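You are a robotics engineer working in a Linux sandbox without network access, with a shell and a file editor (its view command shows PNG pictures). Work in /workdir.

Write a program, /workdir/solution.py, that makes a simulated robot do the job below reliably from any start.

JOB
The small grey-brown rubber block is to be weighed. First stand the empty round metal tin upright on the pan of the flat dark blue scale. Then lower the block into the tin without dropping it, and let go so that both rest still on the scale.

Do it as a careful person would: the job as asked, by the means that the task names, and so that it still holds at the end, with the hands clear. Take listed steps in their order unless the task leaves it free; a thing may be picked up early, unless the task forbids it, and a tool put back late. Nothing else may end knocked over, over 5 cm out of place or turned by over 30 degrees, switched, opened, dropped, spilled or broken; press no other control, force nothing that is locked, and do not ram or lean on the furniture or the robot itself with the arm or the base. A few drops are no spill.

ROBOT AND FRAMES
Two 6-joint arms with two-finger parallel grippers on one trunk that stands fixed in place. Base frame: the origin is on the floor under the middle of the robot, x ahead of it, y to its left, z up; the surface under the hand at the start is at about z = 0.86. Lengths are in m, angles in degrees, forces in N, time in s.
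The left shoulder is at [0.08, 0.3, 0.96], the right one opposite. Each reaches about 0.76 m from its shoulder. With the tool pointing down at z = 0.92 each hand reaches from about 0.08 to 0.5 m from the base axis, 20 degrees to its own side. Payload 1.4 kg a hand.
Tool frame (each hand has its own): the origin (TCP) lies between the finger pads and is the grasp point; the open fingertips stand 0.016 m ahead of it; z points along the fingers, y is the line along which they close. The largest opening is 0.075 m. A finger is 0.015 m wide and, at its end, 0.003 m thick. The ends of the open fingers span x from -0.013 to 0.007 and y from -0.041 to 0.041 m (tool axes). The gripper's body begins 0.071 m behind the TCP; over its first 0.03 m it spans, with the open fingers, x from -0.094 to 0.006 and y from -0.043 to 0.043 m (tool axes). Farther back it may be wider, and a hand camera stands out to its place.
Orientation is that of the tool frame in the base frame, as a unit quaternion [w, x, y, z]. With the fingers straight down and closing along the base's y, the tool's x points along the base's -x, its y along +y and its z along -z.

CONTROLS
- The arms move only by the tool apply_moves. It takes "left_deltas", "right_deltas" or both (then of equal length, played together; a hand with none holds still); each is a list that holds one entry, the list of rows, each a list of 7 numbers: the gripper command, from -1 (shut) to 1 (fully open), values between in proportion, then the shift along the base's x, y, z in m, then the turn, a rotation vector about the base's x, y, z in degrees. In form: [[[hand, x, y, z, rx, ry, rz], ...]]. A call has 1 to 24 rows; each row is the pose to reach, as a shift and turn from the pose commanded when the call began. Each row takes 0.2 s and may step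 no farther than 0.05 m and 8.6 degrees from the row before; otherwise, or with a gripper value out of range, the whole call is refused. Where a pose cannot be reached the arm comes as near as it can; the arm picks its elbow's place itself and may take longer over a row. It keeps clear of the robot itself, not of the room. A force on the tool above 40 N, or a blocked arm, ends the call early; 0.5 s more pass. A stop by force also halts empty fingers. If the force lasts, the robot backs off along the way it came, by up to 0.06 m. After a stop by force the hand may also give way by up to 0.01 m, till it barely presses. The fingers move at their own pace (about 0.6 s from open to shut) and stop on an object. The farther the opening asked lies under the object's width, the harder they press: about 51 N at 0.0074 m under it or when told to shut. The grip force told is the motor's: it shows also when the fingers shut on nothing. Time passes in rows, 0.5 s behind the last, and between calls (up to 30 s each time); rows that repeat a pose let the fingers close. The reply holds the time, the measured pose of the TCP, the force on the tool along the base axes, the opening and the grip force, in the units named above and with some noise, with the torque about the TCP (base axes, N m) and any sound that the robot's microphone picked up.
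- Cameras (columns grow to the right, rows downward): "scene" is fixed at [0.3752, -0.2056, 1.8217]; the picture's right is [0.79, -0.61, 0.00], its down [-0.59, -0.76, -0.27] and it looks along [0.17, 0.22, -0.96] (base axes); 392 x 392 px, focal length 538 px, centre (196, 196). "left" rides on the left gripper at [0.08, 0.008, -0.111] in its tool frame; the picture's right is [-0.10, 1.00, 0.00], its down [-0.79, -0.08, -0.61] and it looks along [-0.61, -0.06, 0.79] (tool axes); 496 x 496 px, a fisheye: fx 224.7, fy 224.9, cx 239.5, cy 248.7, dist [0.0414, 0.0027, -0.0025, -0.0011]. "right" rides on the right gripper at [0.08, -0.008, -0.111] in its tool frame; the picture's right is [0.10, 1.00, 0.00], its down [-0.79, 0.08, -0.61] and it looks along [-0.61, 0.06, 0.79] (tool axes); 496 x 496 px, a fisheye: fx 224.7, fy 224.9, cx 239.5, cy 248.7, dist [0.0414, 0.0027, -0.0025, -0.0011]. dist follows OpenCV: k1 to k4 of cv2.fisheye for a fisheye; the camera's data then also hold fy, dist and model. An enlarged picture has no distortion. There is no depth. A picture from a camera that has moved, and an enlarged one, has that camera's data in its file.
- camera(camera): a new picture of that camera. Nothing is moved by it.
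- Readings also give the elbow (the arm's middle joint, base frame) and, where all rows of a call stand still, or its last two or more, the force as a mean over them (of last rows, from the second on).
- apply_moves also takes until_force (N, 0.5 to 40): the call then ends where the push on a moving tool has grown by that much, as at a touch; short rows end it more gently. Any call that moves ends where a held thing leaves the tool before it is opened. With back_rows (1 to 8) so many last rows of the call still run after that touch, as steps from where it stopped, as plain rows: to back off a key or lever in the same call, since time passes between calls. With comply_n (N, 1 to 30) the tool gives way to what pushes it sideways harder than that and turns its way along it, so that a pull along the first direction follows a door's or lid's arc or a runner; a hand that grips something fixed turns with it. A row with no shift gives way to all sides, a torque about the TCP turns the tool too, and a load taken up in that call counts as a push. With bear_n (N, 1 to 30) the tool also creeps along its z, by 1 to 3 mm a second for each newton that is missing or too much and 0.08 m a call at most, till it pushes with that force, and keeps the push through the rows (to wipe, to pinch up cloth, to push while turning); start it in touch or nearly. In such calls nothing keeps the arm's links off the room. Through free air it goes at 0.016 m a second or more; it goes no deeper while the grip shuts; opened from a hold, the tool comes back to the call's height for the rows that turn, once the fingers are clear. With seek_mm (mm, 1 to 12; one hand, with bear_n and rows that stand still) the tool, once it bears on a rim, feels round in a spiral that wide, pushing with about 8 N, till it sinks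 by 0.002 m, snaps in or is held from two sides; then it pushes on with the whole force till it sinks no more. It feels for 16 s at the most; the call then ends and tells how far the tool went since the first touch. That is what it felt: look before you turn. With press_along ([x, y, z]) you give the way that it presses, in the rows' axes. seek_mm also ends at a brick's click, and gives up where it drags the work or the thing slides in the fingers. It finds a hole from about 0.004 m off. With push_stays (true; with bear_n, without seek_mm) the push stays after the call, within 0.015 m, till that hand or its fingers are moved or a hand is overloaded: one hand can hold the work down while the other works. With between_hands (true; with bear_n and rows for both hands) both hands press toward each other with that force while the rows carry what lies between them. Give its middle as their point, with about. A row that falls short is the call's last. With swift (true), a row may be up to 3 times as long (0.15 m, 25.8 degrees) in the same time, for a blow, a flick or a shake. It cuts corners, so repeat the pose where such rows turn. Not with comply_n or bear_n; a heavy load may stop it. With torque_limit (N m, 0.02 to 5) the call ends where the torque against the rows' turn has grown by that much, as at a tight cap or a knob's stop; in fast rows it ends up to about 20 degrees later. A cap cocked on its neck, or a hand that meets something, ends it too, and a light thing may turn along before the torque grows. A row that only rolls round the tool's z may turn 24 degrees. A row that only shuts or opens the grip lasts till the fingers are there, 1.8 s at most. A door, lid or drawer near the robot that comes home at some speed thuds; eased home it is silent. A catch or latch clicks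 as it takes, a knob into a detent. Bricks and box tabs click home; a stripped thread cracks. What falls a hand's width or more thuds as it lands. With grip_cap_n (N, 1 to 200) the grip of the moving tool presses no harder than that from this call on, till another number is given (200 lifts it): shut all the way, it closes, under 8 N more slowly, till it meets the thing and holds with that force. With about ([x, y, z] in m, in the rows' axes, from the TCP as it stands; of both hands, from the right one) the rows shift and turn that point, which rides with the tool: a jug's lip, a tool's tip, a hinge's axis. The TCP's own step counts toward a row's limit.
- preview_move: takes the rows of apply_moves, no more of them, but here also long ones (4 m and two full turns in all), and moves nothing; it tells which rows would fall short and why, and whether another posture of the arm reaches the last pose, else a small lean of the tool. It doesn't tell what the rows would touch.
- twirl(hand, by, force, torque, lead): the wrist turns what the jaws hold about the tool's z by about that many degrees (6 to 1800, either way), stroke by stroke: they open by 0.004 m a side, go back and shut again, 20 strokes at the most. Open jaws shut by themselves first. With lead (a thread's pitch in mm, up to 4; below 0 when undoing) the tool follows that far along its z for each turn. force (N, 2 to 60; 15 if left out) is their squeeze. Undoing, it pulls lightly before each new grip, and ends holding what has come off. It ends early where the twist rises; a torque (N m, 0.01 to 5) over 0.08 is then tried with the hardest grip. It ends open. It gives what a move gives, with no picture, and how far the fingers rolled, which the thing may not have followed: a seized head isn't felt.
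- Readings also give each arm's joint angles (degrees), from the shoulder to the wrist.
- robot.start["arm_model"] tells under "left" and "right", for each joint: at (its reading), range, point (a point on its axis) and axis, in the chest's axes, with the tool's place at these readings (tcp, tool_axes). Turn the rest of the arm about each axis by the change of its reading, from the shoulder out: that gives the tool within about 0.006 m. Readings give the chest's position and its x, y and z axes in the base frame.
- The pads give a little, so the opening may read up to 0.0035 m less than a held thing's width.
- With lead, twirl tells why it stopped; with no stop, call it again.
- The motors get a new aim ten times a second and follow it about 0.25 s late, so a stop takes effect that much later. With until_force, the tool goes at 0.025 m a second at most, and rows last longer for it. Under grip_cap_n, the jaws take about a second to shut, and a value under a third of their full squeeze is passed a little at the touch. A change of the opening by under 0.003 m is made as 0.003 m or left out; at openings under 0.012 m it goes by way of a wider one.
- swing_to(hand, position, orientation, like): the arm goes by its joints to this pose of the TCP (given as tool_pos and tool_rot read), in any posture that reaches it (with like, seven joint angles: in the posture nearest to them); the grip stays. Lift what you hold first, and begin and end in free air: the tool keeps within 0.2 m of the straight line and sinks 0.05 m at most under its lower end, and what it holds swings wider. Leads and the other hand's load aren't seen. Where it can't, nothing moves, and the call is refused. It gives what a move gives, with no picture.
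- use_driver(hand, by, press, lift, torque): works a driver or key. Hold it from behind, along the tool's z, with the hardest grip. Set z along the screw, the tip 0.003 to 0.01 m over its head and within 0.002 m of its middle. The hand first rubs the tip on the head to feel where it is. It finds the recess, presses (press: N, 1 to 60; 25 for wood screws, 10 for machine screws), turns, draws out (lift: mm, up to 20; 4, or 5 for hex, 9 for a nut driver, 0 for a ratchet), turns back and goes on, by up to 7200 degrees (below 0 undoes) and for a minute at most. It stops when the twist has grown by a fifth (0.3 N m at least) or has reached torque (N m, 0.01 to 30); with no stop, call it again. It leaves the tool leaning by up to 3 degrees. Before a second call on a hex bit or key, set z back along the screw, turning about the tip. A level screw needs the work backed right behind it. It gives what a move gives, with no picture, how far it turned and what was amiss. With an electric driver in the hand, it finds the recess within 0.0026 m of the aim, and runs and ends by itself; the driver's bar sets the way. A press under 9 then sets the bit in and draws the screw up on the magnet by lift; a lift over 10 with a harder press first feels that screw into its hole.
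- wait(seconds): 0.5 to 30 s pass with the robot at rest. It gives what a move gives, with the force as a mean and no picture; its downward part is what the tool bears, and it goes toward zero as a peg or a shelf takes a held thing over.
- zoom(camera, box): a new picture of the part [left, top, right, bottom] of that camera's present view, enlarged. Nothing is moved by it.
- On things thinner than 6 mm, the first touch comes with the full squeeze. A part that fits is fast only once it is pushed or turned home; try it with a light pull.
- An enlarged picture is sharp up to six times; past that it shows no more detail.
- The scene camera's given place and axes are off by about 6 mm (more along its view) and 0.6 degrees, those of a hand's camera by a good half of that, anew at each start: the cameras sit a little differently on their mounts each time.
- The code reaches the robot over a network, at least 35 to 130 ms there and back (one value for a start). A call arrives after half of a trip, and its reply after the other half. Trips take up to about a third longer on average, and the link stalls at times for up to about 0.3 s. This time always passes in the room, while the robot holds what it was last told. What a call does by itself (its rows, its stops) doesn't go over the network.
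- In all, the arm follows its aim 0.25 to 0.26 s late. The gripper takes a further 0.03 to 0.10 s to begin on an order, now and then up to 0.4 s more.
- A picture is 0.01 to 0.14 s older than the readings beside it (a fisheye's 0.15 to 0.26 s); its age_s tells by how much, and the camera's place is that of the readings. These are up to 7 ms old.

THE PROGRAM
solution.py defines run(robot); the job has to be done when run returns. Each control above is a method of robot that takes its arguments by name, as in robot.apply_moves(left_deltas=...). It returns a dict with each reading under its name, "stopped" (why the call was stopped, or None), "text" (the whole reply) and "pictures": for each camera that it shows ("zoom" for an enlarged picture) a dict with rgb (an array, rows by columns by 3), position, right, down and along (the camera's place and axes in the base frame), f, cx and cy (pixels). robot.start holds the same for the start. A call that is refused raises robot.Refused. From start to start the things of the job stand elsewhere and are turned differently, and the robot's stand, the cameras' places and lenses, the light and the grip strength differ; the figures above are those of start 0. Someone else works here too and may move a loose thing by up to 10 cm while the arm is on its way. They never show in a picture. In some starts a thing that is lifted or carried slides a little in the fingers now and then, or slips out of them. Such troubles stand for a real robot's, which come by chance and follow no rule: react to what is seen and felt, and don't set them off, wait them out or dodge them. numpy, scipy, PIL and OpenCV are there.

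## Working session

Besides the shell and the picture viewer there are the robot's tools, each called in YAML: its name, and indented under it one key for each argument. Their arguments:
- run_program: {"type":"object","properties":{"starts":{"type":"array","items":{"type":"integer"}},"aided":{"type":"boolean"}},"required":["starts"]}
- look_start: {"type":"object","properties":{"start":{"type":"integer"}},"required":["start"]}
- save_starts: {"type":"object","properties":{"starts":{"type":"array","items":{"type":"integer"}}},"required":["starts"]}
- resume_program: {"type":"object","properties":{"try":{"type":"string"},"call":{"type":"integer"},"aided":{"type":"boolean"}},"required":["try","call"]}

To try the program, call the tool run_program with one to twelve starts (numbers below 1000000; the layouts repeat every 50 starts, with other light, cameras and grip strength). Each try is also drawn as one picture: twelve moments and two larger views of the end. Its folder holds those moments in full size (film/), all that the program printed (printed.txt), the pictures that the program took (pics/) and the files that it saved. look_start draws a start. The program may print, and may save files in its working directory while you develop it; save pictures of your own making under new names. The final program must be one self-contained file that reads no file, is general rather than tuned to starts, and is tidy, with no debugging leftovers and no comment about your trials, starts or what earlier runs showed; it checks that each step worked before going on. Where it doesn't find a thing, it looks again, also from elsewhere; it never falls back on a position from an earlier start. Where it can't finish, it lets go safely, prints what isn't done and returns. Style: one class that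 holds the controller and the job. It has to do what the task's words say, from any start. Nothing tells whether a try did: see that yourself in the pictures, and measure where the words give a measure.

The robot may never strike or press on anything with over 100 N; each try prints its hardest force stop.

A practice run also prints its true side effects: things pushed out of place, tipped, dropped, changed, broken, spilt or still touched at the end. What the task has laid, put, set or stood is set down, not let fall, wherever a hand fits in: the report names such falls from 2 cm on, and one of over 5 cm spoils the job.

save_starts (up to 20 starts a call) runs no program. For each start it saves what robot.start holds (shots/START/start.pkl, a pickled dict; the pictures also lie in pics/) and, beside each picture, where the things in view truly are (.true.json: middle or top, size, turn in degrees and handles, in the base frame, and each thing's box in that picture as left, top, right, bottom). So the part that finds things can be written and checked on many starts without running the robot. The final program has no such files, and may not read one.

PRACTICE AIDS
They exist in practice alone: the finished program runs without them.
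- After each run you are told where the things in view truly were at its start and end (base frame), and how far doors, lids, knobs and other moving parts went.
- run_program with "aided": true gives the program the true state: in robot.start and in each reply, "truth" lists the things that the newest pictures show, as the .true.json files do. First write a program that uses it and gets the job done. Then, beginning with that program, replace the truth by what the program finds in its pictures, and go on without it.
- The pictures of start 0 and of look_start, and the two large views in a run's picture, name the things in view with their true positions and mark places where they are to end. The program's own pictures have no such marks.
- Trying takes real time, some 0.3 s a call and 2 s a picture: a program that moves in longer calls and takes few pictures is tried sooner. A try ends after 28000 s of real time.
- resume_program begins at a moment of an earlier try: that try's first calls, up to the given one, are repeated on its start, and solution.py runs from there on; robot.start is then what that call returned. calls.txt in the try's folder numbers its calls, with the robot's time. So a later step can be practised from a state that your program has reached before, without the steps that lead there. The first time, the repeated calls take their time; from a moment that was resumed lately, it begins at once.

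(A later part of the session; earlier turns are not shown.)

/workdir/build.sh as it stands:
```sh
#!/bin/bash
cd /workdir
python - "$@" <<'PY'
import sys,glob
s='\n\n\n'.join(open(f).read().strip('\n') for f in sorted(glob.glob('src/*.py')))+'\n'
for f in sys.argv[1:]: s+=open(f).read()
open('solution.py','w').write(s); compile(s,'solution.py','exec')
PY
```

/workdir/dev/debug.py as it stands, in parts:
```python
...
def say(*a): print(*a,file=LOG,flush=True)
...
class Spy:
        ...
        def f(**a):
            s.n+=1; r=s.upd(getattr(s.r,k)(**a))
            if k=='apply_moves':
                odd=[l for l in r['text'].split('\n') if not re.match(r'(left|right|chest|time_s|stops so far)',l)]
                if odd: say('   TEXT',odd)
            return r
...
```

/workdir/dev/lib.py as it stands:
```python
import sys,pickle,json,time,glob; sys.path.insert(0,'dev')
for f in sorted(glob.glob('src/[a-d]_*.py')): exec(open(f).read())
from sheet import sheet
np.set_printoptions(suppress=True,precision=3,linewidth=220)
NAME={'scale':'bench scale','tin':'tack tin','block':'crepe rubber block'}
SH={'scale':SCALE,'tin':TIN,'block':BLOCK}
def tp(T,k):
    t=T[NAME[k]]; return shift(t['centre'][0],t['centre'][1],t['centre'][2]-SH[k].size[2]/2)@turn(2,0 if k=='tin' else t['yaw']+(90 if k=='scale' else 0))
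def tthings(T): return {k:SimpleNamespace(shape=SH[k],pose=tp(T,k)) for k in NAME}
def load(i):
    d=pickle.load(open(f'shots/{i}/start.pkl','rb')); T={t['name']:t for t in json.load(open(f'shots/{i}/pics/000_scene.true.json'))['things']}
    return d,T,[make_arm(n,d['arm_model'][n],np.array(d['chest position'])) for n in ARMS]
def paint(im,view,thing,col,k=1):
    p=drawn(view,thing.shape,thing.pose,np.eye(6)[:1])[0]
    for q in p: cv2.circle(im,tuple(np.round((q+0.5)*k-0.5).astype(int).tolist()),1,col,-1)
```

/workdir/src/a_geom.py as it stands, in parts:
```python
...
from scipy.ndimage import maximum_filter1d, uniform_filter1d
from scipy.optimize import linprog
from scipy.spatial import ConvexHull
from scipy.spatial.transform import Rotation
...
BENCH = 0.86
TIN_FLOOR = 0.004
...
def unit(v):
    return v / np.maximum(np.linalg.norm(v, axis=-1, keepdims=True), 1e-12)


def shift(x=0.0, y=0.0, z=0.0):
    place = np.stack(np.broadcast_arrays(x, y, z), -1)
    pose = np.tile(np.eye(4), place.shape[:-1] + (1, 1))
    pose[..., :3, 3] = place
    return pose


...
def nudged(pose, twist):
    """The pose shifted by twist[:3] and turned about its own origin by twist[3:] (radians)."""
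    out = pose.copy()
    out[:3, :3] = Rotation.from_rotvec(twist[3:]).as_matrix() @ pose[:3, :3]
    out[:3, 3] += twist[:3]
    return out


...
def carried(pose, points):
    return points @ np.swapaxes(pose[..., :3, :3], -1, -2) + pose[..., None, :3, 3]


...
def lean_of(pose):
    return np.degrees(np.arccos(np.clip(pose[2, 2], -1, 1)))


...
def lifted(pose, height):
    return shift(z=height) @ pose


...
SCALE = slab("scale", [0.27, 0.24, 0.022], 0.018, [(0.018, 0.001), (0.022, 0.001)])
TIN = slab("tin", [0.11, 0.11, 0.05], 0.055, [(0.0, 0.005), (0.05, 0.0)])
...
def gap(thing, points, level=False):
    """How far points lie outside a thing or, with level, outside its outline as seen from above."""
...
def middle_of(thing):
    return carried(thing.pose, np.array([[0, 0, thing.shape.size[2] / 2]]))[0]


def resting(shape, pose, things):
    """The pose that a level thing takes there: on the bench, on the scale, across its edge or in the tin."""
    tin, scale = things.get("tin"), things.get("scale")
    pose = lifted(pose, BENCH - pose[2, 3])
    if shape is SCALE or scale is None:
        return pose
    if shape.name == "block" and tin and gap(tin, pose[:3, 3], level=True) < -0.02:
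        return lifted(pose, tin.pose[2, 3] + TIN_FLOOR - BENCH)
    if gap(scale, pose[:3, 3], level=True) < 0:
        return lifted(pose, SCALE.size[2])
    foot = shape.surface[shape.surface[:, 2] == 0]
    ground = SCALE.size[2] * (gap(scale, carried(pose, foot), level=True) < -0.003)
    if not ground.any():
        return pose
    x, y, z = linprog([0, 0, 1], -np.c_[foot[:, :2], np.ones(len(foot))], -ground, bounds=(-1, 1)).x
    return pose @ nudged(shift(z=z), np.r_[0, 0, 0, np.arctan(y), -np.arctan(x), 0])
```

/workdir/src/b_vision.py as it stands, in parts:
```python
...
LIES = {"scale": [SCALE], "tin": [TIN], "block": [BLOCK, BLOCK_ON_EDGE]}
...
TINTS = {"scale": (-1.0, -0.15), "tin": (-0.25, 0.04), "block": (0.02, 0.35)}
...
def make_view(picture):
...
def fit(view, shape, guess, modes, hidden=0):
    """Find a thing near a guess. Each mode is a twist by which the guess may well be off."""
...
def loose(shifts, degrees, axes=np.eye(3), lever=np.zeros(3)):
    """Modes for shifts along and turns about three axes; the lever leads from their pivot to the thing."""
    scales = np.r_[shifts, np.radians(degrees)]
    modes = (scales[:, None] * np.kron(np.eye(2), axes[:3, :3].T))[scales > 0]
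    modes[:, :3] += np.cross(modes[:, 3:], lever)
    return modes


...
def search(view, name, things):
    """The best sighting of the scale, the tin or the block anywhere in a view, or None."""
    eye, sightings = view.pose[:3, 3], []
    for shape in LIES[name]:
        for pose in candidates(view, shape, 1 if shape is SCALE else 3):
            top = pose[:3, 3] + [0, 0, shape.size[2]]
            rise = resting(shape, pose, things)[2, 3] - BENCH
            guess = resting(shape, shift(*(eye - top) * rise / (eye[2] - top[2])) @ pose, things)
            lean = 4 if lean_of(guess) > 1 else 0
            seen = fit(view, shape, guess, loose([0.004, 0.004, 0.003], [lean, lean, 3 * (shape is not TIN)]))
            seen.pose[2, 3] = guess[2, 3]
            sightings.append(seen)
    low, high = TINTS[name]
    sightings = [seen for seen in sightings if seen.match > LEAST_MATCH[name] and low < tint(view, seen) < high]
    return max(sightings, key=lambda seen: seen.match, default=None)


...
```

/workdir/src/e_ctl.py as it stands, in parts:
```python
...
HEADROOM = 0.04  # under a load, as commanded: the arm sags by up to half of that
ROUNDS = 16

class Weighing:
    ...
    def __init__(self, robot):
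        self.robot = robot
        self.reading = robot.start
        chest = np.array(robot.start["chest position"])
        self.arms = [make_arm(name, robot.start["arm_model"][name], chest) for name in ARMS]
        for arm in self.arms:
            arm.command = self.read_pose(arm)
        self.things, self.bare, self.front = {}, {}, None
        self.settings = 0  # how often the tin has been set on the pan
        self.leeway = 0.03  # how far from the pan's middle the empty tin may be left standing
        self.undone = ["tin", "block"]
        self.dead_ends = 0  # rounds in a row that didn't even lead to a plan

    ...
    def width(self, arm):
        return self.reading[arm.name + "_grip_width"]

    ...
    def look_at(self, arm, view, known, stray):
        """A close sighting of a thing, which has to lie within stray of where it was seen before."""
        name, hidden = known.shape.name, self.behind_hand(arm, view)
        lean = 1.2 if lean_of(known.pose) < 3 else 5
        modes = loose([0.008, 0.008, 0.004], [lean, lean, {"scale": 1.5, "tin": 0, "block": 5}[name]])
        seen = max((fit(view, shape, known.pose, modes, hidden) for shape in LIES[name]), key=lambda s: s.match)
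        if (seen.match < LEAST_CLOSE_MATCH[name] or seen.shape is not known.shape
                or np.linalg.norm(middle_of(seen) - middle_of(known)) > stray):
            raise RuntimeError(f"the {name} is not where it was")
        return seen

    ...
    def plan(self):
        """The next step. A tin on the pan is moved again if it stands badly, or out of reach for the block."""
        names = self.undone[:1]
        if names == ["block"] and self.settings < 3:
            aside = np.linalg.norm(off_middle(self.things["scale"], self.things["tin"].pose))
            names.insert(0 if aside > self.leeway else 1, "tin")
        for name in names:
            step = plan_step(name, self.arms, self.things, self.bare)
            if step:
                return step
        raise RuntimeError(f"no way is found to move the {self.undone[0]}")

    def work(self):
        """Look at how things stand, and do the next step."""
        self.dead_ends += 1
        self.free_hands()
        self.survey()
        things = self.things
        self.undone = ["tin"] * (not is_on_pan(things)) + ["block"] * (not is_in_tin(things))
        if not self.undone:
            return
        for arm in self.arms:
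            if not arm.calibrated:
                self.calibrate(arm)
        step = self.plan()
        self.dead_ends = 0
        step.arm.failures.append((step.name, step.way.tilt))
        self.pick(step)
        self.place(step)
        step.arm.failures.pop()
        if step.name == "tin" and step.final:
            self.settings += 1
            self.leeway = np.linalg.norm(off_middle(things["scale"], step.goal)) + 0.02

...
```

View /workdir/v.png

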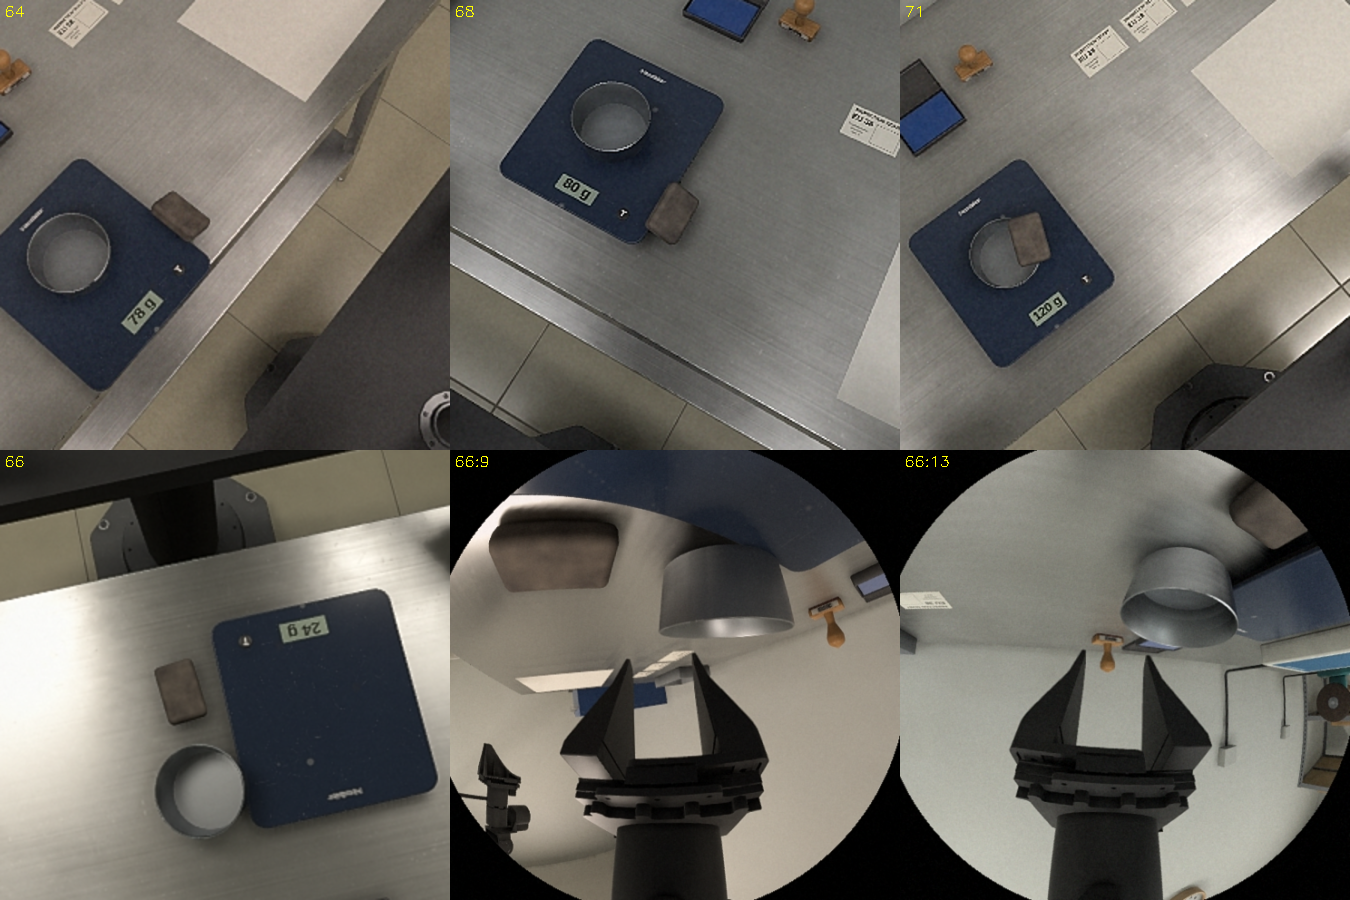

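```bash
cd /workdir && cp -r src old/src3 && python - <<'EOF'
p='src/a_geom.py'; s=open(p).read()
i=s.index('def resting(')
s=s[:i]+'''def resting(shape, pose, things):
    """The pose that a level thing takes there: on the bench, on the scale, across its edge, in the tin or on its rim."""
    tin, scale = things.get("tin"), things.get("scale")
    pose = lifted(pose, BENCH - pose[2, 3])
    if shape is SCALE or scale is None:
        return pose
    place, surface = pose[:3, 3], carried(pose, shape.surface)
    inside = -gap(tin, place, level=True) if tin and shape.name == "block" else -1
    if inside > -0.003:
        return lifted(pose, tin.pose[2, 3] - BENCH + (TIN_FLOOR if inside > 0.022 else TIN.size[2]))
    if gap(scale, place, level=True) < 0:
        return lifted(pose, SCALE.size[2])
    overlap = -gap(scale, surface, level=True).min()
    if overlap < -0.1 * shape.size[2]:
        return pose
    away = unit(gap(scale, place + 1e-3 * np.eye(3), level=True) - gap(scale, place, level=True))
    across = np.ptp(surface @ away)
    sine = SCALE.size[2] / max(across - 0.009 - 0.7 * overlap, 0.6 * across, 0.03)
    pose = nudged(pose, np.r_[-0.8 * shape.size[2] * sine * away, np.arcsin(sine) * np.cross([0, 0, 1], away)])
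    return lifted(pose, BENCH - carried(pose, shape.surface)[:, 2].min())
'''
s=s.replace("from scipy.optimize import linprog\n","")
open(p,'w').write(s)

p='src/b_vision.py'; s=open(p).read()
old=s[s.index("            rise = resting(shape, pose, things)[2, 3] - BENCH"):s.index("    low, high = TINTS[name]")]
new='''            for rise in (0, SCALE.size[2], SCALE.size[2] + TIN.size[2]):
                guess = resting(shape, shift(*(eye - top) * rise / (eye[2] - top[2])) @ pose, things)
                if abs(guess[2, 3] - BENCH - rise) < 0.016:
                    lean = 4 if lean_of(guess) > 1 else 0
                    seen = fit(view, shape, guess, loose([0.004, 0.004, 0.003], [lean, lean, 3 * (shape is not TIN)]))
                    seen.pose[2, 3] = guess[2, 3]
                    sightings.append(seen)
'''
s=s.replace(old,new)
open(p,'w').write(s)

p='src/e_ctl.py'; s=open(p).read()
s=s.replace('''        lean = 1.2 if lean_of(known.pose) < 3 else 5
        modes = loose([0.008, 0.008, 0.004], [lean, lean, {"scale": 1.5, "tin": 0, "block": 5}[name]])
''','''        lean = 1.2 if lean_of(known.pose) < 4 else 7
        modes = loose([0.008, 0.008, 0.004], [lean, lean, {"scale": 1.5, "tin": 0, "block": 5}[name]],
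                      lever=known.pose[:3, 3] - middle_of(known))
''')
s=s.replace('''            if step:
                return step
''','''            if step and np.linalg.norm((step.goal - self.things[name].pose)[:3, 3]) > 0.012:
                return step
''')
s=s.replace('''        step.arm.failures.pop()
''','''        for arm in self.arms:
            arm.failures.clear()
''')
s=s.replace("ROUNDS = 16","ROUNDS = 20")
open(p,'w').write(s)
EOF
cat > dev/t_rest.py <<'EOF'
exec(open('dev/lib.py').read())
import re
from multiprocessing import Pool
def one(d):
    PICS,FITS=pickle.load(open(d+'/log.pkl','rb')); L=open(d+'/dbg.txt').read().split('\n')
    tr=[re.findall(r'tin\[([^\]]*)\]t(\d+)f[\d.]+ block\[([^\]]*)\]t(\d+)',L[i-1]) for i,l in enumerate(L) if l.startswith('SURVEY')]
    sc=[p for p in PICS if p.get('model')!='fisheye' and p['position'][2]>1.4]
    out=[]; last=None
    if len(sc)!=len(tr): return [d+' mismatch']
    for p,t in zip(sc,tr):
        if not t or t==last: continue
        last=t; t=t[0]; v=make_view(p); f={}
        for n in LIES:
            s=search(v,n,f)
            if s is None: break
            f[n]=s
        o=''; odd=len(f)<3
        for n,c,tl in(('tin',t[0],t[1]),('block',t[2],t[3])):
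            if n not in f: o+=f' | {n} NONE'; continue
            e=(middle_of(f[n])-eval(c))*1e3
            odd|=int(tl)>3 or lean_of(f[n].pose)>3 or abs(e[2])>4 or eval(c)[2]>0.92
            o+=f" | {n} err{e.round()} lean {lean_of(f[n].pose):.0f}/{tl} m{f[n].match:.2f} h{f[n].shape.size[2]}"
        if odd: out.append(d+o)
    return out+['ok %d'%len(sc)] if out else []
for r in Pool(2).map(one,sorted(d for a in sys.argv[1:] for d in glob.glob(f'runs/{a}_*'))):
    for l in r: print(l)
EOF
python dev/t_rest.py 013 012 011
python - <<'EOF'
exec(open('dev/lib.py').read())
G=[]
for i in range(35):
    d,T,a=load(i); t=tthings(T); G.append([gap(t['scale'],carried(t[k].pose,t[k].shape.surface),True).min() for k in('tin','block')])
print(np.sort(np.array(G),0)[:4])
EOF
```

```text
runs/012_start62 mismatch
runs/013_start64 | tin err[ -7. -11.   0.] lean 0/0 m0.68 h0.05 | block err[ -2. -10.  -2.] lean 35/31 m0.73 h0.022
runs/013_start64 | tin err[ -4. -11.   0.] lean 0/0 m0.64 h0.05 | block err[ -2. -11.  -2.] lean 35/31 m0.73 h0.022
runs/013_start64 | tin err[ -8. -11.   0.] lean 0/0 m0.68 h0.05 | block err[ -2. -11.  -2.] lean 35/31 m0.73 h0.022
ok 9
runs/013_start65 | tin err[-8.  2.  0.] lean 0/0 m0.66 h0.05 | block err[-5.  6.  0.] lean 0/180 m0.73 h0.022
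runs/013_start65 | tin err[-5.  5.  0.] lean 0/0 m0.74 h0.05 | block err[-6.  2.  0.] lean 0/180 m0.55 h0.022
ok 6
runs/013_start66 | tin err[ 4. 11. -0.] lean 9/14 m0.79 h0.05 | block err[ 5. 13.  0.] lean 0/0 m0.62 h0.022
ok 16
runs/013_start68 | tin err[-13.  -1.   0.] lean 0/0 m0.68 h0.05 | block err[-8.  1. -3.] lean 38/35 m0.66 h0.022
runs/013_start68 | tin err[-14.  -2.   0.] lean 0/0 m0.68 h0.05 | block err[-9.  0. -4.] lean 33/34 m0.69 h0.022
runs/013_start68 | tin err[-13.  -2.   0.] lean 0/0 m0.70 h0.05 | block err[-9.  0. -4.] lean 33/34 m0.67 h0.022
ok 9
runs/013_start69 | tin err[ 4.  5. -1.] lean 12/13 m0.73 h0.05 | block err[4. 5. 0.] lean 0/0 m0.67 h0.022
runs/013_start69 | tin err[-0.  5.  0.] lean 0/0 m0.66 h0.05 | block err[4. 5. 0.] lean 0/90 m0.55 h0.052
runs/013_start69 | tin err[-2.  4.  0.] lean 0/0 m0.76 h0.05 | block err[2. 5. 0.] lean 0/90 m0.67 h0.052
ok 6
runs/013_start70 | tin err[-4. 16.  0.] lean 0/0 m0.62 h0.05 | block err[  8.  11. -29.] lean 0/65 m0.47 h0.022
ok 5
runs/013_start71 | tin err[-7. 15.  0.] lean 0/0 m0.57 h0.05 | block err[-8. 12.  0.] lean 0/0 m0.80 h0.022
runs/013_start71 | tin err[-9. 14.  0.] lean 0/0 m0.57 h0.05 | block err[-9. 12.  0.] lean 0/0 m0.79 h0.022
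ok 8
runs/013_start73 | tin err[-7.  2.  0.] lean 0/0 m0.68 h0.05 | block err[-4. -0. -3.] lean 22/20 m0.68 h0.022
ok 9
runs/013_start74 | tin err[ 4.  6. -2.] lean 20/20 m0.80 h0.05 | block err[2. 5. 0.] lean 0/0 m0.54 h0.022
ok 6
[[0.018 0.016]
 [0.021 0.023]
 [0.022 0.024]
 [0.026 0.026]]
```

```bash
cd /workdir && ./build.sh dev/debug.py; for k in 64 68 71 66; do grep -n scene runs/013_start$k/calls.txt | cut -c1-60 | head -6 | tr '\n' ';'; echo; done
```

```text
(no output)
```

```bash
cd /workdir && head -5 runs/013_start64/calls.txt | cut -c1-150; for k in 64 68 71 66; do grep -A4 INJECT runs/013_start$k/dbg.txt | grep -oE '^  \[[0-9]+ [0-9]+s\] send[0-9]+|INJ|SETB' | tr '\n' ' '; grep -B1 SURVEY runs/013_start$k/dbg.txt | grep -oE '^  \[[0-9]+' | tr '\n' ' '; echo; done
```

```text
1 2.8 s apply_moves
2 5.9 s apply_moves
3 6.0 s camera
4 10.1 s apply_moves
5 10.2 s zoom
INJ   [22 40s] send7   [24 43s] send3 SETB   [25 44s] send2 INJ   [89 142s] send3   [91 145s] send3 SETB   [92 146s] send2   [2   [27   [51   [75   [94   [118   [141 
INJ   [23 38s] send10   [25 42s] send3 SETB   [26 44s] send2 INJ   [91 149s] send4   [93 152s] send3 SETB   [94 153s] send2   [2   [28   [53   [77   [96   [121   [144 
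INJ   [22 36s] send10   [24 39s] send3 SETB   [25 40s] send2 INJ   [85 132s] send7   [87 134s] send3 SETB   [88 136s] send2   [2   [27   [49   [73   [90   [116 
INJ   [23 36s] send3   [25 39s] send3 SETB   [26 40s] send2 INJ   [189 352s] send2   [191 355s] send3 SETB   [192 356s] send2   [2   [28   [34   [40   [46   [52   [58   [64   [70   [76   [82   [106   [131   [154   [177   [194 
```

resume_program:
  try: "runs/013_start64"
  call: 94
  aided: true

```text
start 64: the program ran to its end; ended at 263 s after 75 calls; force stops 0; side effects: none; picture: runs/014_start64/film.png
truly, at the start (base frame, m): tack tin middle [0.563, -0.066, 0.885], turned -125.0 degrees; bench scale pan top [0.492, 0.15, 0.882], turned -90.0 degrees; crepe rubber block middle [0.381, -0.157, 0.871], turned 12.0 degrees; tissue sheet middle [0.54, -0.41, 0.86], its own corners [[0.678, -0.553, 0.86], [0.662, -0.253, 0.86], [0.402, -0.267, 0.86], [0.418, -0.567, 0.86]], 100% lying open; bench scale middle [0.474, 0.15, 0.871], turned -90.0 degrees; bench scale tare button middle [0.373, 0.072, 0.883], slid to -0.0 (shut 0.0, open 0.002); inspection ticket middle [0.79, -0.26, 0.86], turned -87.0 degrees; inspection ticket middle [0.79, -0.37, 0.86], turned -89.0 degrees; inspection ticket middle [0.79, -0.15, 0.86], turned -89.0 degrees
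truly, at the end (base frame, m): tack tin middle [0.493, 0.157, 0.907], turned -85.0 degrees; bench scale pan top [0.492, 0.15, 0.882], turned -90.0 degrees; crepe rubber block middle [0.494, 0.157, 0.897], turned -19.0 degrees; tissue sheet middle [0.54, -0.41, 0.86], its own corners [[0.678, -0.553, 0.86], [0.662, -0.253, 0.86], [0.402, -0.267, 0.86], [0.418, -0.567, 0.86]], 100% lying open; bench scale middle [0.474, 0.15, 0.871], turned -90.0 degrees
truly, parts that move: bench scale tare button slides from 0 (shut) to 2 (open) mm: -0 at the start, -0 to -0 on the way, -0 at the end
STEP block left c3.4 tilt46 lean35 final False goal[ 0.4  -0.05  0.86] sl37/147
STEP block left c0.2 tilt20 lean0 final True goal[0.487 0.145 0.886] sl36/64
The tin stands on the pan, with the block in it.
```

resume_program:
  try: "runs/013_start68"
  call: 96
  aided: true

```text
start 68: the program ran to its end; ended at 265 s after 73 calls; force stops 0; side effects: none; picture: runs/015_start68/film.png
truly, at the start (base frame, m): tack tin middle [0.616, -0.211, 0.885], turned 40.0 degrees; bench scale pan top [0.598, 0.131, 0.882], turned -90.0 degrees; crepe rubber block middle [0.465, -0.146, 0.871], turned -95.0 degrees; tissue sheet middle [0.54, -0.46, 0.86], its own corners [[0.678, -0.603, 0.86], [0.662, -0.303, 0.86], [0.402, -0.317, 0.86], [0.418, -0.617, 0.86]], 100% lying open; bench scale middle [0.58, 0.131, 0.871], turned -90.0 degrees; bench scale tare button middle [0.479, 0.053, 0.883], slid to -0.0 (shut 0.0, open 0.002); inspection ticket middle [0.79, -0.31, 0.86], turned -87.0 degrees; inspection ticket middle [0.79, -0.2, 0.86], turned -89.0 degrees
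truly, at the end (base frame, m): tack tin middle [0.584, 0.133, 0.907], turned 76.0 degrees; bench scale pan top [0.598, 0.131, 0.882], turned -90.0 degrees; crepe rubber block middle [0.584, 0.134, 0.897], turned 159.0 degrees; tissue sheet middle [0.54, -0.46, 0.86], its own corners [[0.678, -0.603, 0.86], [0.662, -0.303, 0.86], [0.402, -0.317, 0.86], [0.418, -0.617, 0.86]], 100% lying open
truly, parts that move: bench scale tare button slides from 0 (shut) to 2 (open) mm: -0 at the start, -0 to -0 on the way, -0 at the end; detector switch turns from 0 (shut) to 90 (open) degrees: 0 at the start, 0 to 0 on the way, 0 at the end
STEP block right c5.7 tilt30 lean39 final False goal[ 0.5  -0.05  0.86] sl109/29
STEP block left c2.3 tilt34 lean0 final True goal[0.57  0.131 0.886] sl17/36
The tin stands on the pan, with the block in it.
```

resume_program:
  try: "runs/013_start71"
  call: 90
  aided: true

```text
start 71: the program ran to its end; ended at 197 s after 39 calls; force stops 0; side effects: none; picture: runs/016_start71/film.png
truly, at the start (base frame, m): tack tin middle [0.69, -0.138, 0.885], turned 89.0 degrees; bench scale pan top [0.598, 0.143, 0.882], turned -90.0 degrees; crepe rubber block middle [0.528, -0.069, 0.871], turned 67.0 degrees; tissue sheet middle [0.54, -0.46, 0.86], its own corners [[0.678, -0.603, 0.86], [0.662, -0.303, 0.86], [0.402, -0.317, 0.86], [0.418, -0.617, 0.86]], 100% lying open; bench scale middle [0.58, 0.143, 0.871], turned -90.0 degrees; bench scale tare button middle [0.479, 0.065, 0.883], slid to -0.0 (shut 0.0, open 0.002); inspection ticket middle [0.79, -0.31, 0.86], turned -87.0 degrees; inspection ticket middle [0.79, -0.2, 0.86], turned -89.0 degrees; inspection ticket middle [0.79, -0.42, 0.86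], turned -89.0 degrees
truly, at the end (base frame, m): tack tin middle [0.583, 0.148, 0.907], turned 90.0 degrees; bench scale pan top [0.598, 0.143, 0.882], turned -90.0 degrees; crepe rubber block middle [0.583, 0.148, 0.897], turned -16.0 degrees; tissue sheet middle [0.54, -0.46, 0.86], its own corners [[0.678, -0.603, 0.86], [0.662, -0.303, 0.86], [0.402, -0.317, 0.86], [0.418, -0.617, 0.86]], 100% lying open
truly, parts that move: bench scale tare button slides from 0 (shut) to 2 (open) mm: -0 at the start, -0 to -0 on the way, -0 at the end; detector switch turns from 0 (shut) to 90 (open) degrees: 0 at the start, 0 to 0 on the way, 0 at the end
STEP block left c2.2 tilt30 lean0 final True goal[0.577 0.157 0.886] sl16/41
The tin stands on the pan, with the block in it.
```

resume_program:
  try: "runs/013_start66"
  call: 28
  aided: true

```text
start 66: the program ran to its end; ended at 143 s after 68 calls; force stops 0; side effects: none; picture: runs/017_start66/film.png
truly, at the start (base frame, m): tack tin middle [0.622, -0.081, 0.885], turned -120.0 degrees; bench scale pan top [0.548, 0.129, 0.882], turned -90.0 degrees; crepe rubber block middle [0.473, -0.044, 0.871], turned -175.0 degrees; bench scale tare button middle [0.429, 0.051, 0.883], slid to -0.0 (shut 0.0, open 0.002); bench scale middle [0.53, 0.129, 0.871], turned -90.0 degrees; tissue sheet middle [0.49, -0.61, 0.86], its own corners [[0.628, -0.753, 0.86], [0.612, -0.453, 0.86], [0.352, -0.467, 0.86], [0.368, -0.767, 0.86]], 100% lying open; inspection ticket middle [0.74, -0.35, 0.86], turned -89.0 degrees; inspection ticket middle [0.74, -0.46, 0.86], turned -87.0 degrees; inspection ticket middle [0.74, -0.57, 0.86], turned -89.0 degrees
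truly, at the end (base frame, m): tack tin middle [0.541, 0.134, 0.907], turned -82.0 degrees; bench scale pan top [0.548, 0.129, 0.882], turned -90.0 degrees; crepe rubber block middle [0.541, 0.135, 0.897], turned 164.0 degrees; tissue sheet middle [0.49, -0.61, 0.86], its own corners [[0.628, -0.753, 0.86], [0.612, -0.453, 0.86], [0.352, -0.467, 0.86], [0.368, -0.767, 0.86]], 100% lying open
truly, parts that move: bench scale tare button slides from 0 (shut) to 2 (open) mm: -0 at the start, -0 to -0 on the way, -0 at the end; detector switch turns from 0 (shut) to 90 (open) degrees: 0 at the start, 0 to 0 on the way, 0 at the end
STEP tin right c2.9 tilt50 lean1 final True goal[0.544 0.142 0.882] sl83/27
STEP block left c2.1 tilt30 lean0 final True goal[0.547 0.148 0.886] sl24/62
The tin stands on the pan, with the block in it.
```

```bash
cd /workdir && cat > dev/inject.py <<'EOF'

# ======== practice only: let each thing slip or slide once on its way
import os
RNG=np.random.default_rng(int.from_bytes(os.urandom(4),'big'))
class Y(X):
    todo=None; wait=-1
    def place(s,step):
        if s.todo is None: s.todo={'tin','block'}
        s.wait=-1
        if step.name in s.todo and step.final: s.todo.discard(step.name); s.wait=RNG.choice([0,0,0,1,2,4]); s.at=s.wait
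        super().place(step)
    def send(s,arm,c):
        if arm.load:
            s.wait-=1
            if s.wait==-1:
                k=max(1,int(RNG.uniform(0.1,0.95)*len(c))); kind=RNG.choice(['drop','slide'])
                print('INJECT',kind,arm.load.shape.name,s.at,k,len(c)); say('INJECT',kind,k,len(c))
                super().send(arm,c[:k]); c=c[k:] or c[-1:]
                key=arm.name+'_deltas'
                if kind=='drop':
                    g=2*min(0.075,s.width(arm)+0.025)/0.075-1
                    s.robot.apply_moves(**{key:[[[g,0,0,0,0,0,0]]*3]}); c=c[:3]
                else:
                    s.robot.apply_moves(**{key:[[[-1,0,0,0.001,0,0,0]]*3+[[-1,0,0,0,0,0,0]]*2]},grip_cap_n=1)
                    s.robot.apply_moves(**{key:[[[-1,0,0,0,0,0,0]]*2]},grip_cap_n=200)
        super().send(arm,c)
X=Y
EOF
./build.sh dev/debug.py dev/inject.py
```

```text
(no output)
```

run_program:
  starts: [75,76,77,79,80,81,82,83]
  aided: true

```text
start 75: the program ran to its end; ended at 136 s after 92 calls; force stops 0; side effects: none; picture: runs/018_start75/film.png
truly, at the start (base frame, m): tack tin middle [0.662, -0.058, 0.885], turned 164.0 degrees; bench scale pan top [0.598, 0.164, 0.882], turned -90.0 degrees; crepe rubber block middle [0.524, -0.105, 0.871], turned -160.0 degrees; tissue sheet middle [0.54, -0.46, 0.86], its own corners [[0.678, -0.603, 0.86], [0.662, -0.303, 0.86], [0.402, -0.317, 0.86], [0.418, -0.617, 0.86]], 100% lying open; bench scale middle [0.58, 0.164, 0.871], turned -90.0 degrees; bench scale tare button middle [0.479, 0.086, 0.883], slid to -0.0 (shut 0.0, open 0.002); inspection ticket middle [0.79, -0.31, 0.86], turned -87.0 degrees; inspection ticket middle [0.79, -0.2, 0.86], turned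 -89.0 degrees; inspection ticket middle [0.79, -0.42, 0.86], turned -89.0 degrees
truly, at the end (base frame, m): tack tin middle [0.566, 0.148, 0.907], turned 176.0 degrees; bench scale pan top [0.598, 0.164, 0.882], turned -90.0 degrees; crepe rubber block middle [0.566, 0.148, 0.897], turned 165.0 degrees; tissue sheet middle [0.54, -0.46, 0.86], its own corners [[0.678, -0.603, 0.86], [0.662, -0.303, 0.86], [0.402, -0.317, 0.86], [0.418, -0.617, 0.86]], 100% lying open
truly, parts that move: bench scale tare button slides from 0 (shut) to 2 (open) mm: -0 at the start, -0 to -0 on the way, -0 at the end; detector switch turns from 0 (shut) to 90 (open) degrees: 0 at the start, 0 to 0 on the way, 0 at the end
STEP tin right c7.4 tilt50 lean6 final True goal[0.57  0.14  0.882] sl36/12
INJECT drop tin 4 1 3
STEP block right c3.7 tilt25 lean0 final False goal[ 0.5  -0.03  0.86] sl61/32
STEP block left c1.3 tilt30 lean0 final True goal[0.574 0.143 0.886] sl24/32
INJECT slide block 2 2 3
The tin stands on the pan, with the block in it.

start 76: the program ran to its end; ended at 211 s after 106 calls; force stops 0; side effects: crepe block was dropped, not set down; picture: runs/018_start76/film.png
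truly, at the start (base frame, m): tack tin middle [0.655, -0.265, 0.885], turned -171.0 degrees; bench scale pan top [0.598, -0.05, 0.882], turned -90.0 degrees; crepe rubber block middle [0.374, -0.249, 0.871], turned -92.0 degrees; bench scale tare button middle [0.479, -0.128, 0.883], slid to -0.0 (shut 0.0, open 0.002); tissue sheet middle [0.54, -0.51, 0.86], its own corners [[0.678, -0.653, 0.86], [0.662, -0.353, 0.86], [0.402, -0.367, 0.86], [0.418, -0.667, 0.86]], 100% lying open; bench scale middle [0.58, -0.05, 0.871], turned -90.0 degrees
truly, at the end (base frame, m): tack tin middle [0.573, -0.059, 0.907], turned -145.0 degrees; bench scale pan top [0.598, -0.05, 0.882], turned -90.0 degrees; crepe rubber block middle [0.573, -0.059, 0.897], turned -155.0 degrees; tissue sheet middle [0.54, -0.51, 0.86], its own corners [[0.678, -0.653, 0.86], [0.662, -0.353, 0.86], [0.402, -0.367, 0.86], [0.418, -0.667, 0.86]], 100% lying open; bench scale tare button middle [0.479, -0.128, 0.883], slid to -0.0 (shut 0.0, open 0.002)
truly, parts that move: bench scale tare button slides from 0 (shut) to 2 (open) mm: -0 at the start, -0 to -0 on the way, -0 at the end; detector switch turns from 0 (shut) to 90 (open) degrees: 0 at the start, 0 to 0 on the way, 0 at the end
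STEP tin right c4.1 tilt38 lean6 final True goal[ 0.573 -0.056  0.882] sl37/44
INJECT drop tin 0 6 11
Setback: the tin is not in the fingers
STEP tin right c4.7 tilt30 lean6 final True goal[ 0.573 -0.056  0.882] sl26/31
STEP block right c3.0 tilt34 lean0 final True goal[ 0.573 -0.052  0.886] sl44/30
Setback: the block is not where it was
STEP block right c4.0 tilt30 lean0 final True goal[ 0.573 -0.052  0.886] sl48/14
Setback: the block is not where it was
STEP block right c5.0 tilt34 lean0 final True goal[ 0.573 -0.052  0.886] sl44/30
Setback: the block is not where it was
STEP block right c5.6 tilt38 lean0 final True goal[ 0.573 -0.052  0.886] sl39/45
Setback: the block is not where it was
STEP block right c6.5 tilt30 lean0 final True goal[ 0.573 -0.052  0.886] sl48/14
Setback: the block is not where it was
STEP block left c6.8 tilt46 lean0 final False goal[ 0.4  -0.19  0.86] sl5/42
Setback: the block is not where it was
STEP block right c7.5 tilt34 lean0 final True goal[ 0.573 -0.052  0.886] sl42/30
INJECT drop block 1 2 3
Setback: the block is not in the fingers
The tin stands on the pan, with the block in it.

start 77: the program ran to its end; ended at 133 s after 82 calls; force stops 0; side effects: none; picture: runs/018_start77/film.png
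truly, at the start (base frame, m): tack tin middle [0.674, -0.078, 0.885], turned -173.0 degrees; bench scale pan top [0.598, 0.119, 0.882], turned -90.0 degrees; crepe rubber block middle [0.408, -0.139, 0.871], turned -26.0 degrees; tissue sheet middle [0.54, -0.41, 0.86], its own corners [[0.678, -0.553, 0.86], [0.662, -0.253, 0.86], [0.402, -0.267, 0.86], [0.418, -0.567, 0.86]], 100% lying open; bench scale middle [0.58, 0.119, 0.871], turned -90.0 degrees; bench scale tare button middle [0.479, 0.041, 0.883], slid to -0.0 (shut 0.0, open 0.002); inspection ticket middle [0.79, -0.26, 0.86], turned -87.0 degrees; inspection ticket middle [0.79, -0.37, 0.86], turned -89.0 degrees; inspection ticket middle [0.79, -0.15, 0.86], turned -89.0 degrees
truly, at the end (base frame, m): tack tin middle [0.573, 0.116, 0.907], turned -147.0 degrees; bench scale pan top [0.598, 0.119, 0.882], turned -90.0 degrees; crepe rubber block middle [0.573, 0.116, 0.897], turned -21.0 degrees; tissue sheet middle [0.54, -0.41, 0.86], its own corners [[0.678, -0.553, 0.86], [0.662, -0.253, 0.86], [0.402, -0.267, 0.86], [0.418, -0.567, 0.86]], 100% lying open
truly, parts that move: bench scale tare button slides from 0 (shut) to 2 (open) mm: -0 at the start, -0 to -0 on the way, -0 at the end
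STEP tin right c3.8 tilt50 lean6 final True goal[0.58  0.104 0.882] sl29/20
INJECT drop tin 0 3 10
Setback: the tin is not in the fingers
STEP tin right c5.2 tilt50 lean0 final True goal[0.58  0.104 0.882] sl36/20
STEP block left c1.9 tilt34 lean0 final True goal[0.581 0.111 0.886] sl28/41
INJECT slide block 2 2 3
The tin stands on the pan, with the block in it.

start 79: the program ran to its end; ended at 125 s after 83 calls; force stops 0; side effects: none; picture: runs/018_start79/film.png
truly, at the start (base frame, m): tack tin middle [0.587, -0.156, 0.885], turned -128.0 degrees; bench scale pan top [0.548, 0.167, 0.882], turned -90.0 degrees; crepe rubber block middle [0.439, -0.093, 0.871], turned -172.0 degrees; tissue sheet middle [0.49, -0.51, 0.86], its own corners [[0.628, -0.653, 0.86], [0.612, -0.353, 0.86], [0.352, -0.367, 0.86], [0.368, -0.667, 0.86]], 100% lying open; bench scale tare button middle [0.429, 0.089, 0.883], slid to -0.0 (shut 0.0, open 0.002); bench scale middle [0.53, 0.167, 0.871], turned -90.0 degrees; inspection ticket middle [0.74, -0.25, 0.86], turned -89.0 degrees; inspection ticket middle [0.74, -0.36, 0.86], turned -87.0 degrees; inspection ticket middle [0.74, -0.47, 0.86], turned -89.0 degrees
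truly, at the end (base frame, m): tack tin middle [0.531, 0.175, 0.907], turned -74.0 degrees; bench scale pan top [0.548, 0.167, 0.882], turned -90.0 degrees; crepe rubber block middle [0.53, 0.176, 0.897], turned 165.0 degrees; tissue sheet middle [0.49, -0.51, 0.86], its own corners [[0.628, -0.653, 0.86], [0.612, -0.353, 0.86], [0.352, -0.367, 0.86], [0.368, -0.667, 0.86]], 100% lying open; bench scale middle [0.53, 0.167, 0.871], turned -90.0 degrees; bench scale tare button middle [0.429, 0.089, 0.883], slid to -0.0 (shut 0.0, open 0.002)
truly, parts that move: bench scale tare button slides from 0 (shut) to 2 (open) mm: -0 at the start, -0 to -0 on the way, -0 at the end; detector switch turns from 0 (shut) to 90 (open) degrees: 0 at the start, 0 to 0 on the way, 0 at the end
STEP tin right c3.9 tilt50 lean6 final True goal[0.524 0.163 0.882] sl121/24
INJECT slide tin 0 8 13
STEP block right c2.9 tilt20 lean0 final False goal[ 0.44 -0.03  0.86] sl94/66
STEP block left c0.6 tilt20 lean0 final True goal[0.524 0.173 0.886] sl25/48
INJECT drop block 0 11 12
Setback: the block is not in the fingers
The tin stands on the pan, with the block in it.

start 80: the program ran to its end; ended at 173 s after 107 calls; force stops 0; side effects: none; picture: runs/018_start80/film.png
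truly, at the start (base frame, m): tack tin middle [0.662, -0.035, 0.885], turned 87.0 degrees; bench scale pan top [0.548, 0.191, 0.882], turned -90.0 degrees; crepe rubber block middle [0.503, -0.005, 0.871], turned -112.0 degrees; bench scale tare button middle [0.429, 0.113, 0.883], slid to -0.0 (shut 0.0, open 0.002); tissue sheet middle [0.49, -0.51, 0.86], its own corners [[0.628, -0.653, 0.86], [0.612, -0.353, 0.86], [0.352, -0.367, 0.86], [0.368, -0.667, 0.86]], 100% lying open; bench scale middle [0.53, 0.191, 0.871], turned -90.0 degrees; inspection ticket middle [0.74, -0.25, 0.86], turned -89.0 degrees; inspection ticket middle [0.74, -0.36, 0.86], turned -87.0 degrees; inspection ticket middle [0.74, -0.47, 0.86], turned -89.0 degrees
truly, at the end (base frame, m): tack tin middle [0.522, 0.168, 0.907], turned 106.0 degrees; bench scale pan top [0.548, 0.191, 0.882], turned -90.0 degrees; crepe rubber block middle [0.521, 0.169, 0.897], turned 165.0 degrees; tissue sheet middle [0.49, -0.51, 0.86], its own corners [[0.628, -0.653, 0.86], [0.612, -0.353, 0.86], [0.352, -0.367, 0.86], [0.368, -0.667, 0.86]], 100% lying open; bench scale middle [0.53, 0.191, 0.871], turned -90.0 degrees; bench scale tare button middle [0.429, 0.113, 0.883], slid to -0.0 (shut 0.0, open 0.002)
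truly, parts that move: bench scale tare button slides from 0 (shut) to 2 (open) mm: -0 at the start, -0 to -0 on the way, -0 at the end; detector switch turns from 0 (shut) to 90 (open) degrees: 0 at the start, 0 to 0 on the way, 0 at the end
STEP tin right c5.7 tilt50 lean6 final True goal[0.522 0.168 0.882] sl23/16
INJECT drop tin 4 1 3
STEP block right c3.0 tilt30 lean0 final False goal[ 0.44 -0.01  0.86] sl33/81
STEP block left c0.5 tilt20 lean0 final True goal[0.52  0.168 0.886] sl34/46
INJECT drop block 0 1 11
Setback: the block is not in the fingers
STEP block left c1.2 tilt25 lean0 final True goal[0.52  0.167 0.886] sl54/66
The tin stands on the pan, with the block in it.

start 81: the program ran to its end; ended at 144 s after 95 calls; force stops 0; side effects: none; picture: runs/018_start81/film.png
truly, at the start (base frame, m): tack tin middle [0.592, -0.164, 0.885], turned -96.0 degrees; bench scale pan top [0.598, 0.032, 0.882], turned -90.0 degrees; crepe rubber block middle [0.415, -0.14, 0.871], turned 170.0 degrees; tissue sheet middle [0.54, -0.46, 0.86], its own corners [[0.678, -0.603, 0.86], [0.662, -0.303, 0.86], [0.402, -0.317, 0.86], [0.418, -0.617, 0.86]], 100% lying open; bench scale tare button middle [0.479, -0.046, 0.883], slid to -0.0 (shut 0.0, open 0.002); bench scale middle [0.58, 0.032, 0.871], turned -90.0 degrees; inspection ticket middle [0.79, -0.31, 0.86], turned -87.0 degrees; inspection ticket middle [0.79, -0.2, 0.86], turned -89.0 degrees; inspection ticket middle [0.79, -0.42, 0.86], turned -89.0 degrees
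truly, at the end (base frame, m): tack tin middle [0.574, 0.045, 0.907], turned -87.0 degrees; bench scale pan top [0.598, 0.032, 0.882], turned -90.0 degrees; crepe rubber block middle [0.574, 0.046, 0.897], turned 152.0 degrees; tissue sheet middle [0.54, -0.46, 0.86], its own corners [[0.678, -0.603, 0.86], [0.662, -0.303, 0.86], [0.402, -0.317, 0.86], [0.418, -0.617, 0.86]], 100% lying open
truly, parts that move: bench scale tare button slides from 0 (shut) to 2 (open) mm: -0 at the start, -0 to -0 on the way, -0 at the end; detector switch turns from 0 (shut) to 90 (open) degrees: 0 at the start, 0 to 0 on the way, 0 at the end
STEP tin right c4.4 tilt45 lean6 final True goal[0.581 0.046 0.882] sl100/29
INJECT drop tin 1 1 3
Setback: the tin is not in the fingers
STEP block left c3.0 tilt34 lean0 final True goal[0.572 0.048 0.886] sl16/26
Setback: the block is not where it was
STEP block right c4.9 tilt20 lean0 final False goal[ 0.42 -0.13  0.86] sl99/84
STEP block left c2.4 tilt34 lean0 final True goal[0.572 0.048 0.886] sl29/26
INJECT slide block 4 1 3
The tin stands on the pan, with the block in it.

start 82: the program ran to its end; ended at 138 s after 91 calls; force stops 0; side effects: none; picture: runs/018_start82/film.png
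truly, at the start (base frame, m): tack tin middle [0.646, -0.091, 0.885], turned -53.0 degrees; bench scale pan top [0.548, 0.14, 0.882], turned -90.0 degrees; crepe rubber block middle [0.504, -0.175, 0.871], turned 29.0 degrees; bench scale tare button middle [0.429, 0.062, 0.883], slid to -0.0 (shut 0.0, open 0.002); bench scale middle [0.53, 0.14, 0.871], turned -90.0 degrees; tissue sheet middle [0.49, -0.61, 0.86], its own corners [[0.628, -0.753, 0.86], [0.612, -0.453, 0.86], [0.352, -0.467, 0.86], [0.368, -0.767, 0.86]], 100% lying open; inspection ticket middle [0.74, -0.35, 0.86], turned -89.0 degrees; inspection ticket middle [0.74, -0.46, 0.86], turned -87.0 degrees; detector switch middle [0.433, 0.69, 0.925], turned to 0.0 degrees (shut 0.0, open 90.0); inspection ticket middle [0.74, -0.57, 0.86], turned -89.0 degrees
truly, at the end (base frame, m): tack tin middle [0.542, 0.144, 0.907], turned 0.0 degrees; bench scale pan top [0.548, 0.14, 0.882], turned -90.0 degrees; crepe rubber block middle [0.542, 0.144, 0.897], turned -15.0 degrees; tissue sheet middle [0.49, -0.61, 0.86], its own corners [[0.628, -0.753, 0.86], [0.612, -0.453, 0.86], [0.352, -0.467, 0.86], [0.368, -0.767, 0.86]], 100% lying open
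truly, parts that move: bench scale tare button slides from 0 (shut) to 2 (open) mm: -0 at the start, -0 to -0 on the way, -0 at the end; detector switch turns from 0 (shut) to 90 (open) degrees: 0 at the start, 0 to 0 on the way, 0 at the end
STEP tin right c3.9 tilt50 lean6 final True goal[0.534 0.156 0.882] sl45/26
INJECT drop tin 4 1 3
STEP block right c3.2 tilt20 lean0 final False goal[ 0.44 -0.03  0.86] sl84/64
Setback: the block is not where it was
STEP block right c3.7 tilt25 lean0 final False goal[ 0.44 -0.03  0.86] sl107/75
STEP block left c0.6 tilt25 lean0 final True goal[0.539 0.16  0.886] sl35/35
INJECT drop block 4 2 3
Setback: the block is not in the fingers
The tin stands on the pan, with the block in it.

start 83: the program ran to its end; ended at 103 s after 67 calls; force stops 0; side effects: none; picture: runs/018_start83/film.png
truly, at the start (base frame, m): tack tin middle [0.556, -0.212, 0.885], turned 12.0 degrees; bench scale pan top [0.548, -0.011, 0.882], turned -90.0 degrees; crepe rubber block middle [0.332, -0.228, 0.871], turned 74.0 degrees; tissue sheet middle [0.49, -0.46, 0.86], its own corners [[0.628, -0.603, 0.86], [0.612, -0.303, 0.86], [0.352, -0.317, 0.86], [0.368, -0.617, 0.86]], 100% lying open; bench scale tare button middle [0.429, -0.089, 0.883], slid to -0.0 (shut 0.0, open 0.002); bench scale middle [0.53, -0.011, 0.871], turned -90.0 degrees; inspection ticket middle [0.74, -0.31, 0.86], turned -87.0 degrees; inspection ticket middle [0.74, -0.2, 0.86], turned -89.0 degrees; inspection ticket middle [0.74, -0.42, 0.86], turned -89.0 degrees
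truly, at the end (base frame, m): tack tin middle [0.531, -0.021, 0.907], turned 28.0 degrees; bench scale pan top [0.548, -0.011, 0.882], turned -90.0 degrees; crepe rubber block middle [0.531, -0.021, 0.897], turned 31.0 degrees; tissue sheet middle [0.49, -0.46, 0.86], its own corners [[0.628, -0.603, 0.86], [0.612, -0.303, 0.86], [0.352, -0.317, 0.86], [0.368, -0.617, 0.86]], 100% lying open; bench scale tare button middle [0.429, -0.089, 0.883], slid to -0.0 (shut 0.0, open 0.002)
truly, parts that move: bench scale tare button slides from 0 (shut) to 2 (open) mm: -0 at the start, -0 to -0 on the way, -0 at the end; detector switch turns from 0 (shut) to 90 (open) degrees: 0 at the start, 0 to 0 on the way, 0 at the end
STEP tin right c2.4 tilt30 lean6 final True goal[ 0.534 -0.018  0.882] sl80/31
INJECT slide tin 4 2 3
STEP block right c1.7 tilt30 lean0 final True goal[ 0.534 -0.017  0.886] sl87/29
INJECT slide block 4 2 3
The tin stands on the pan, with the block in it.
```

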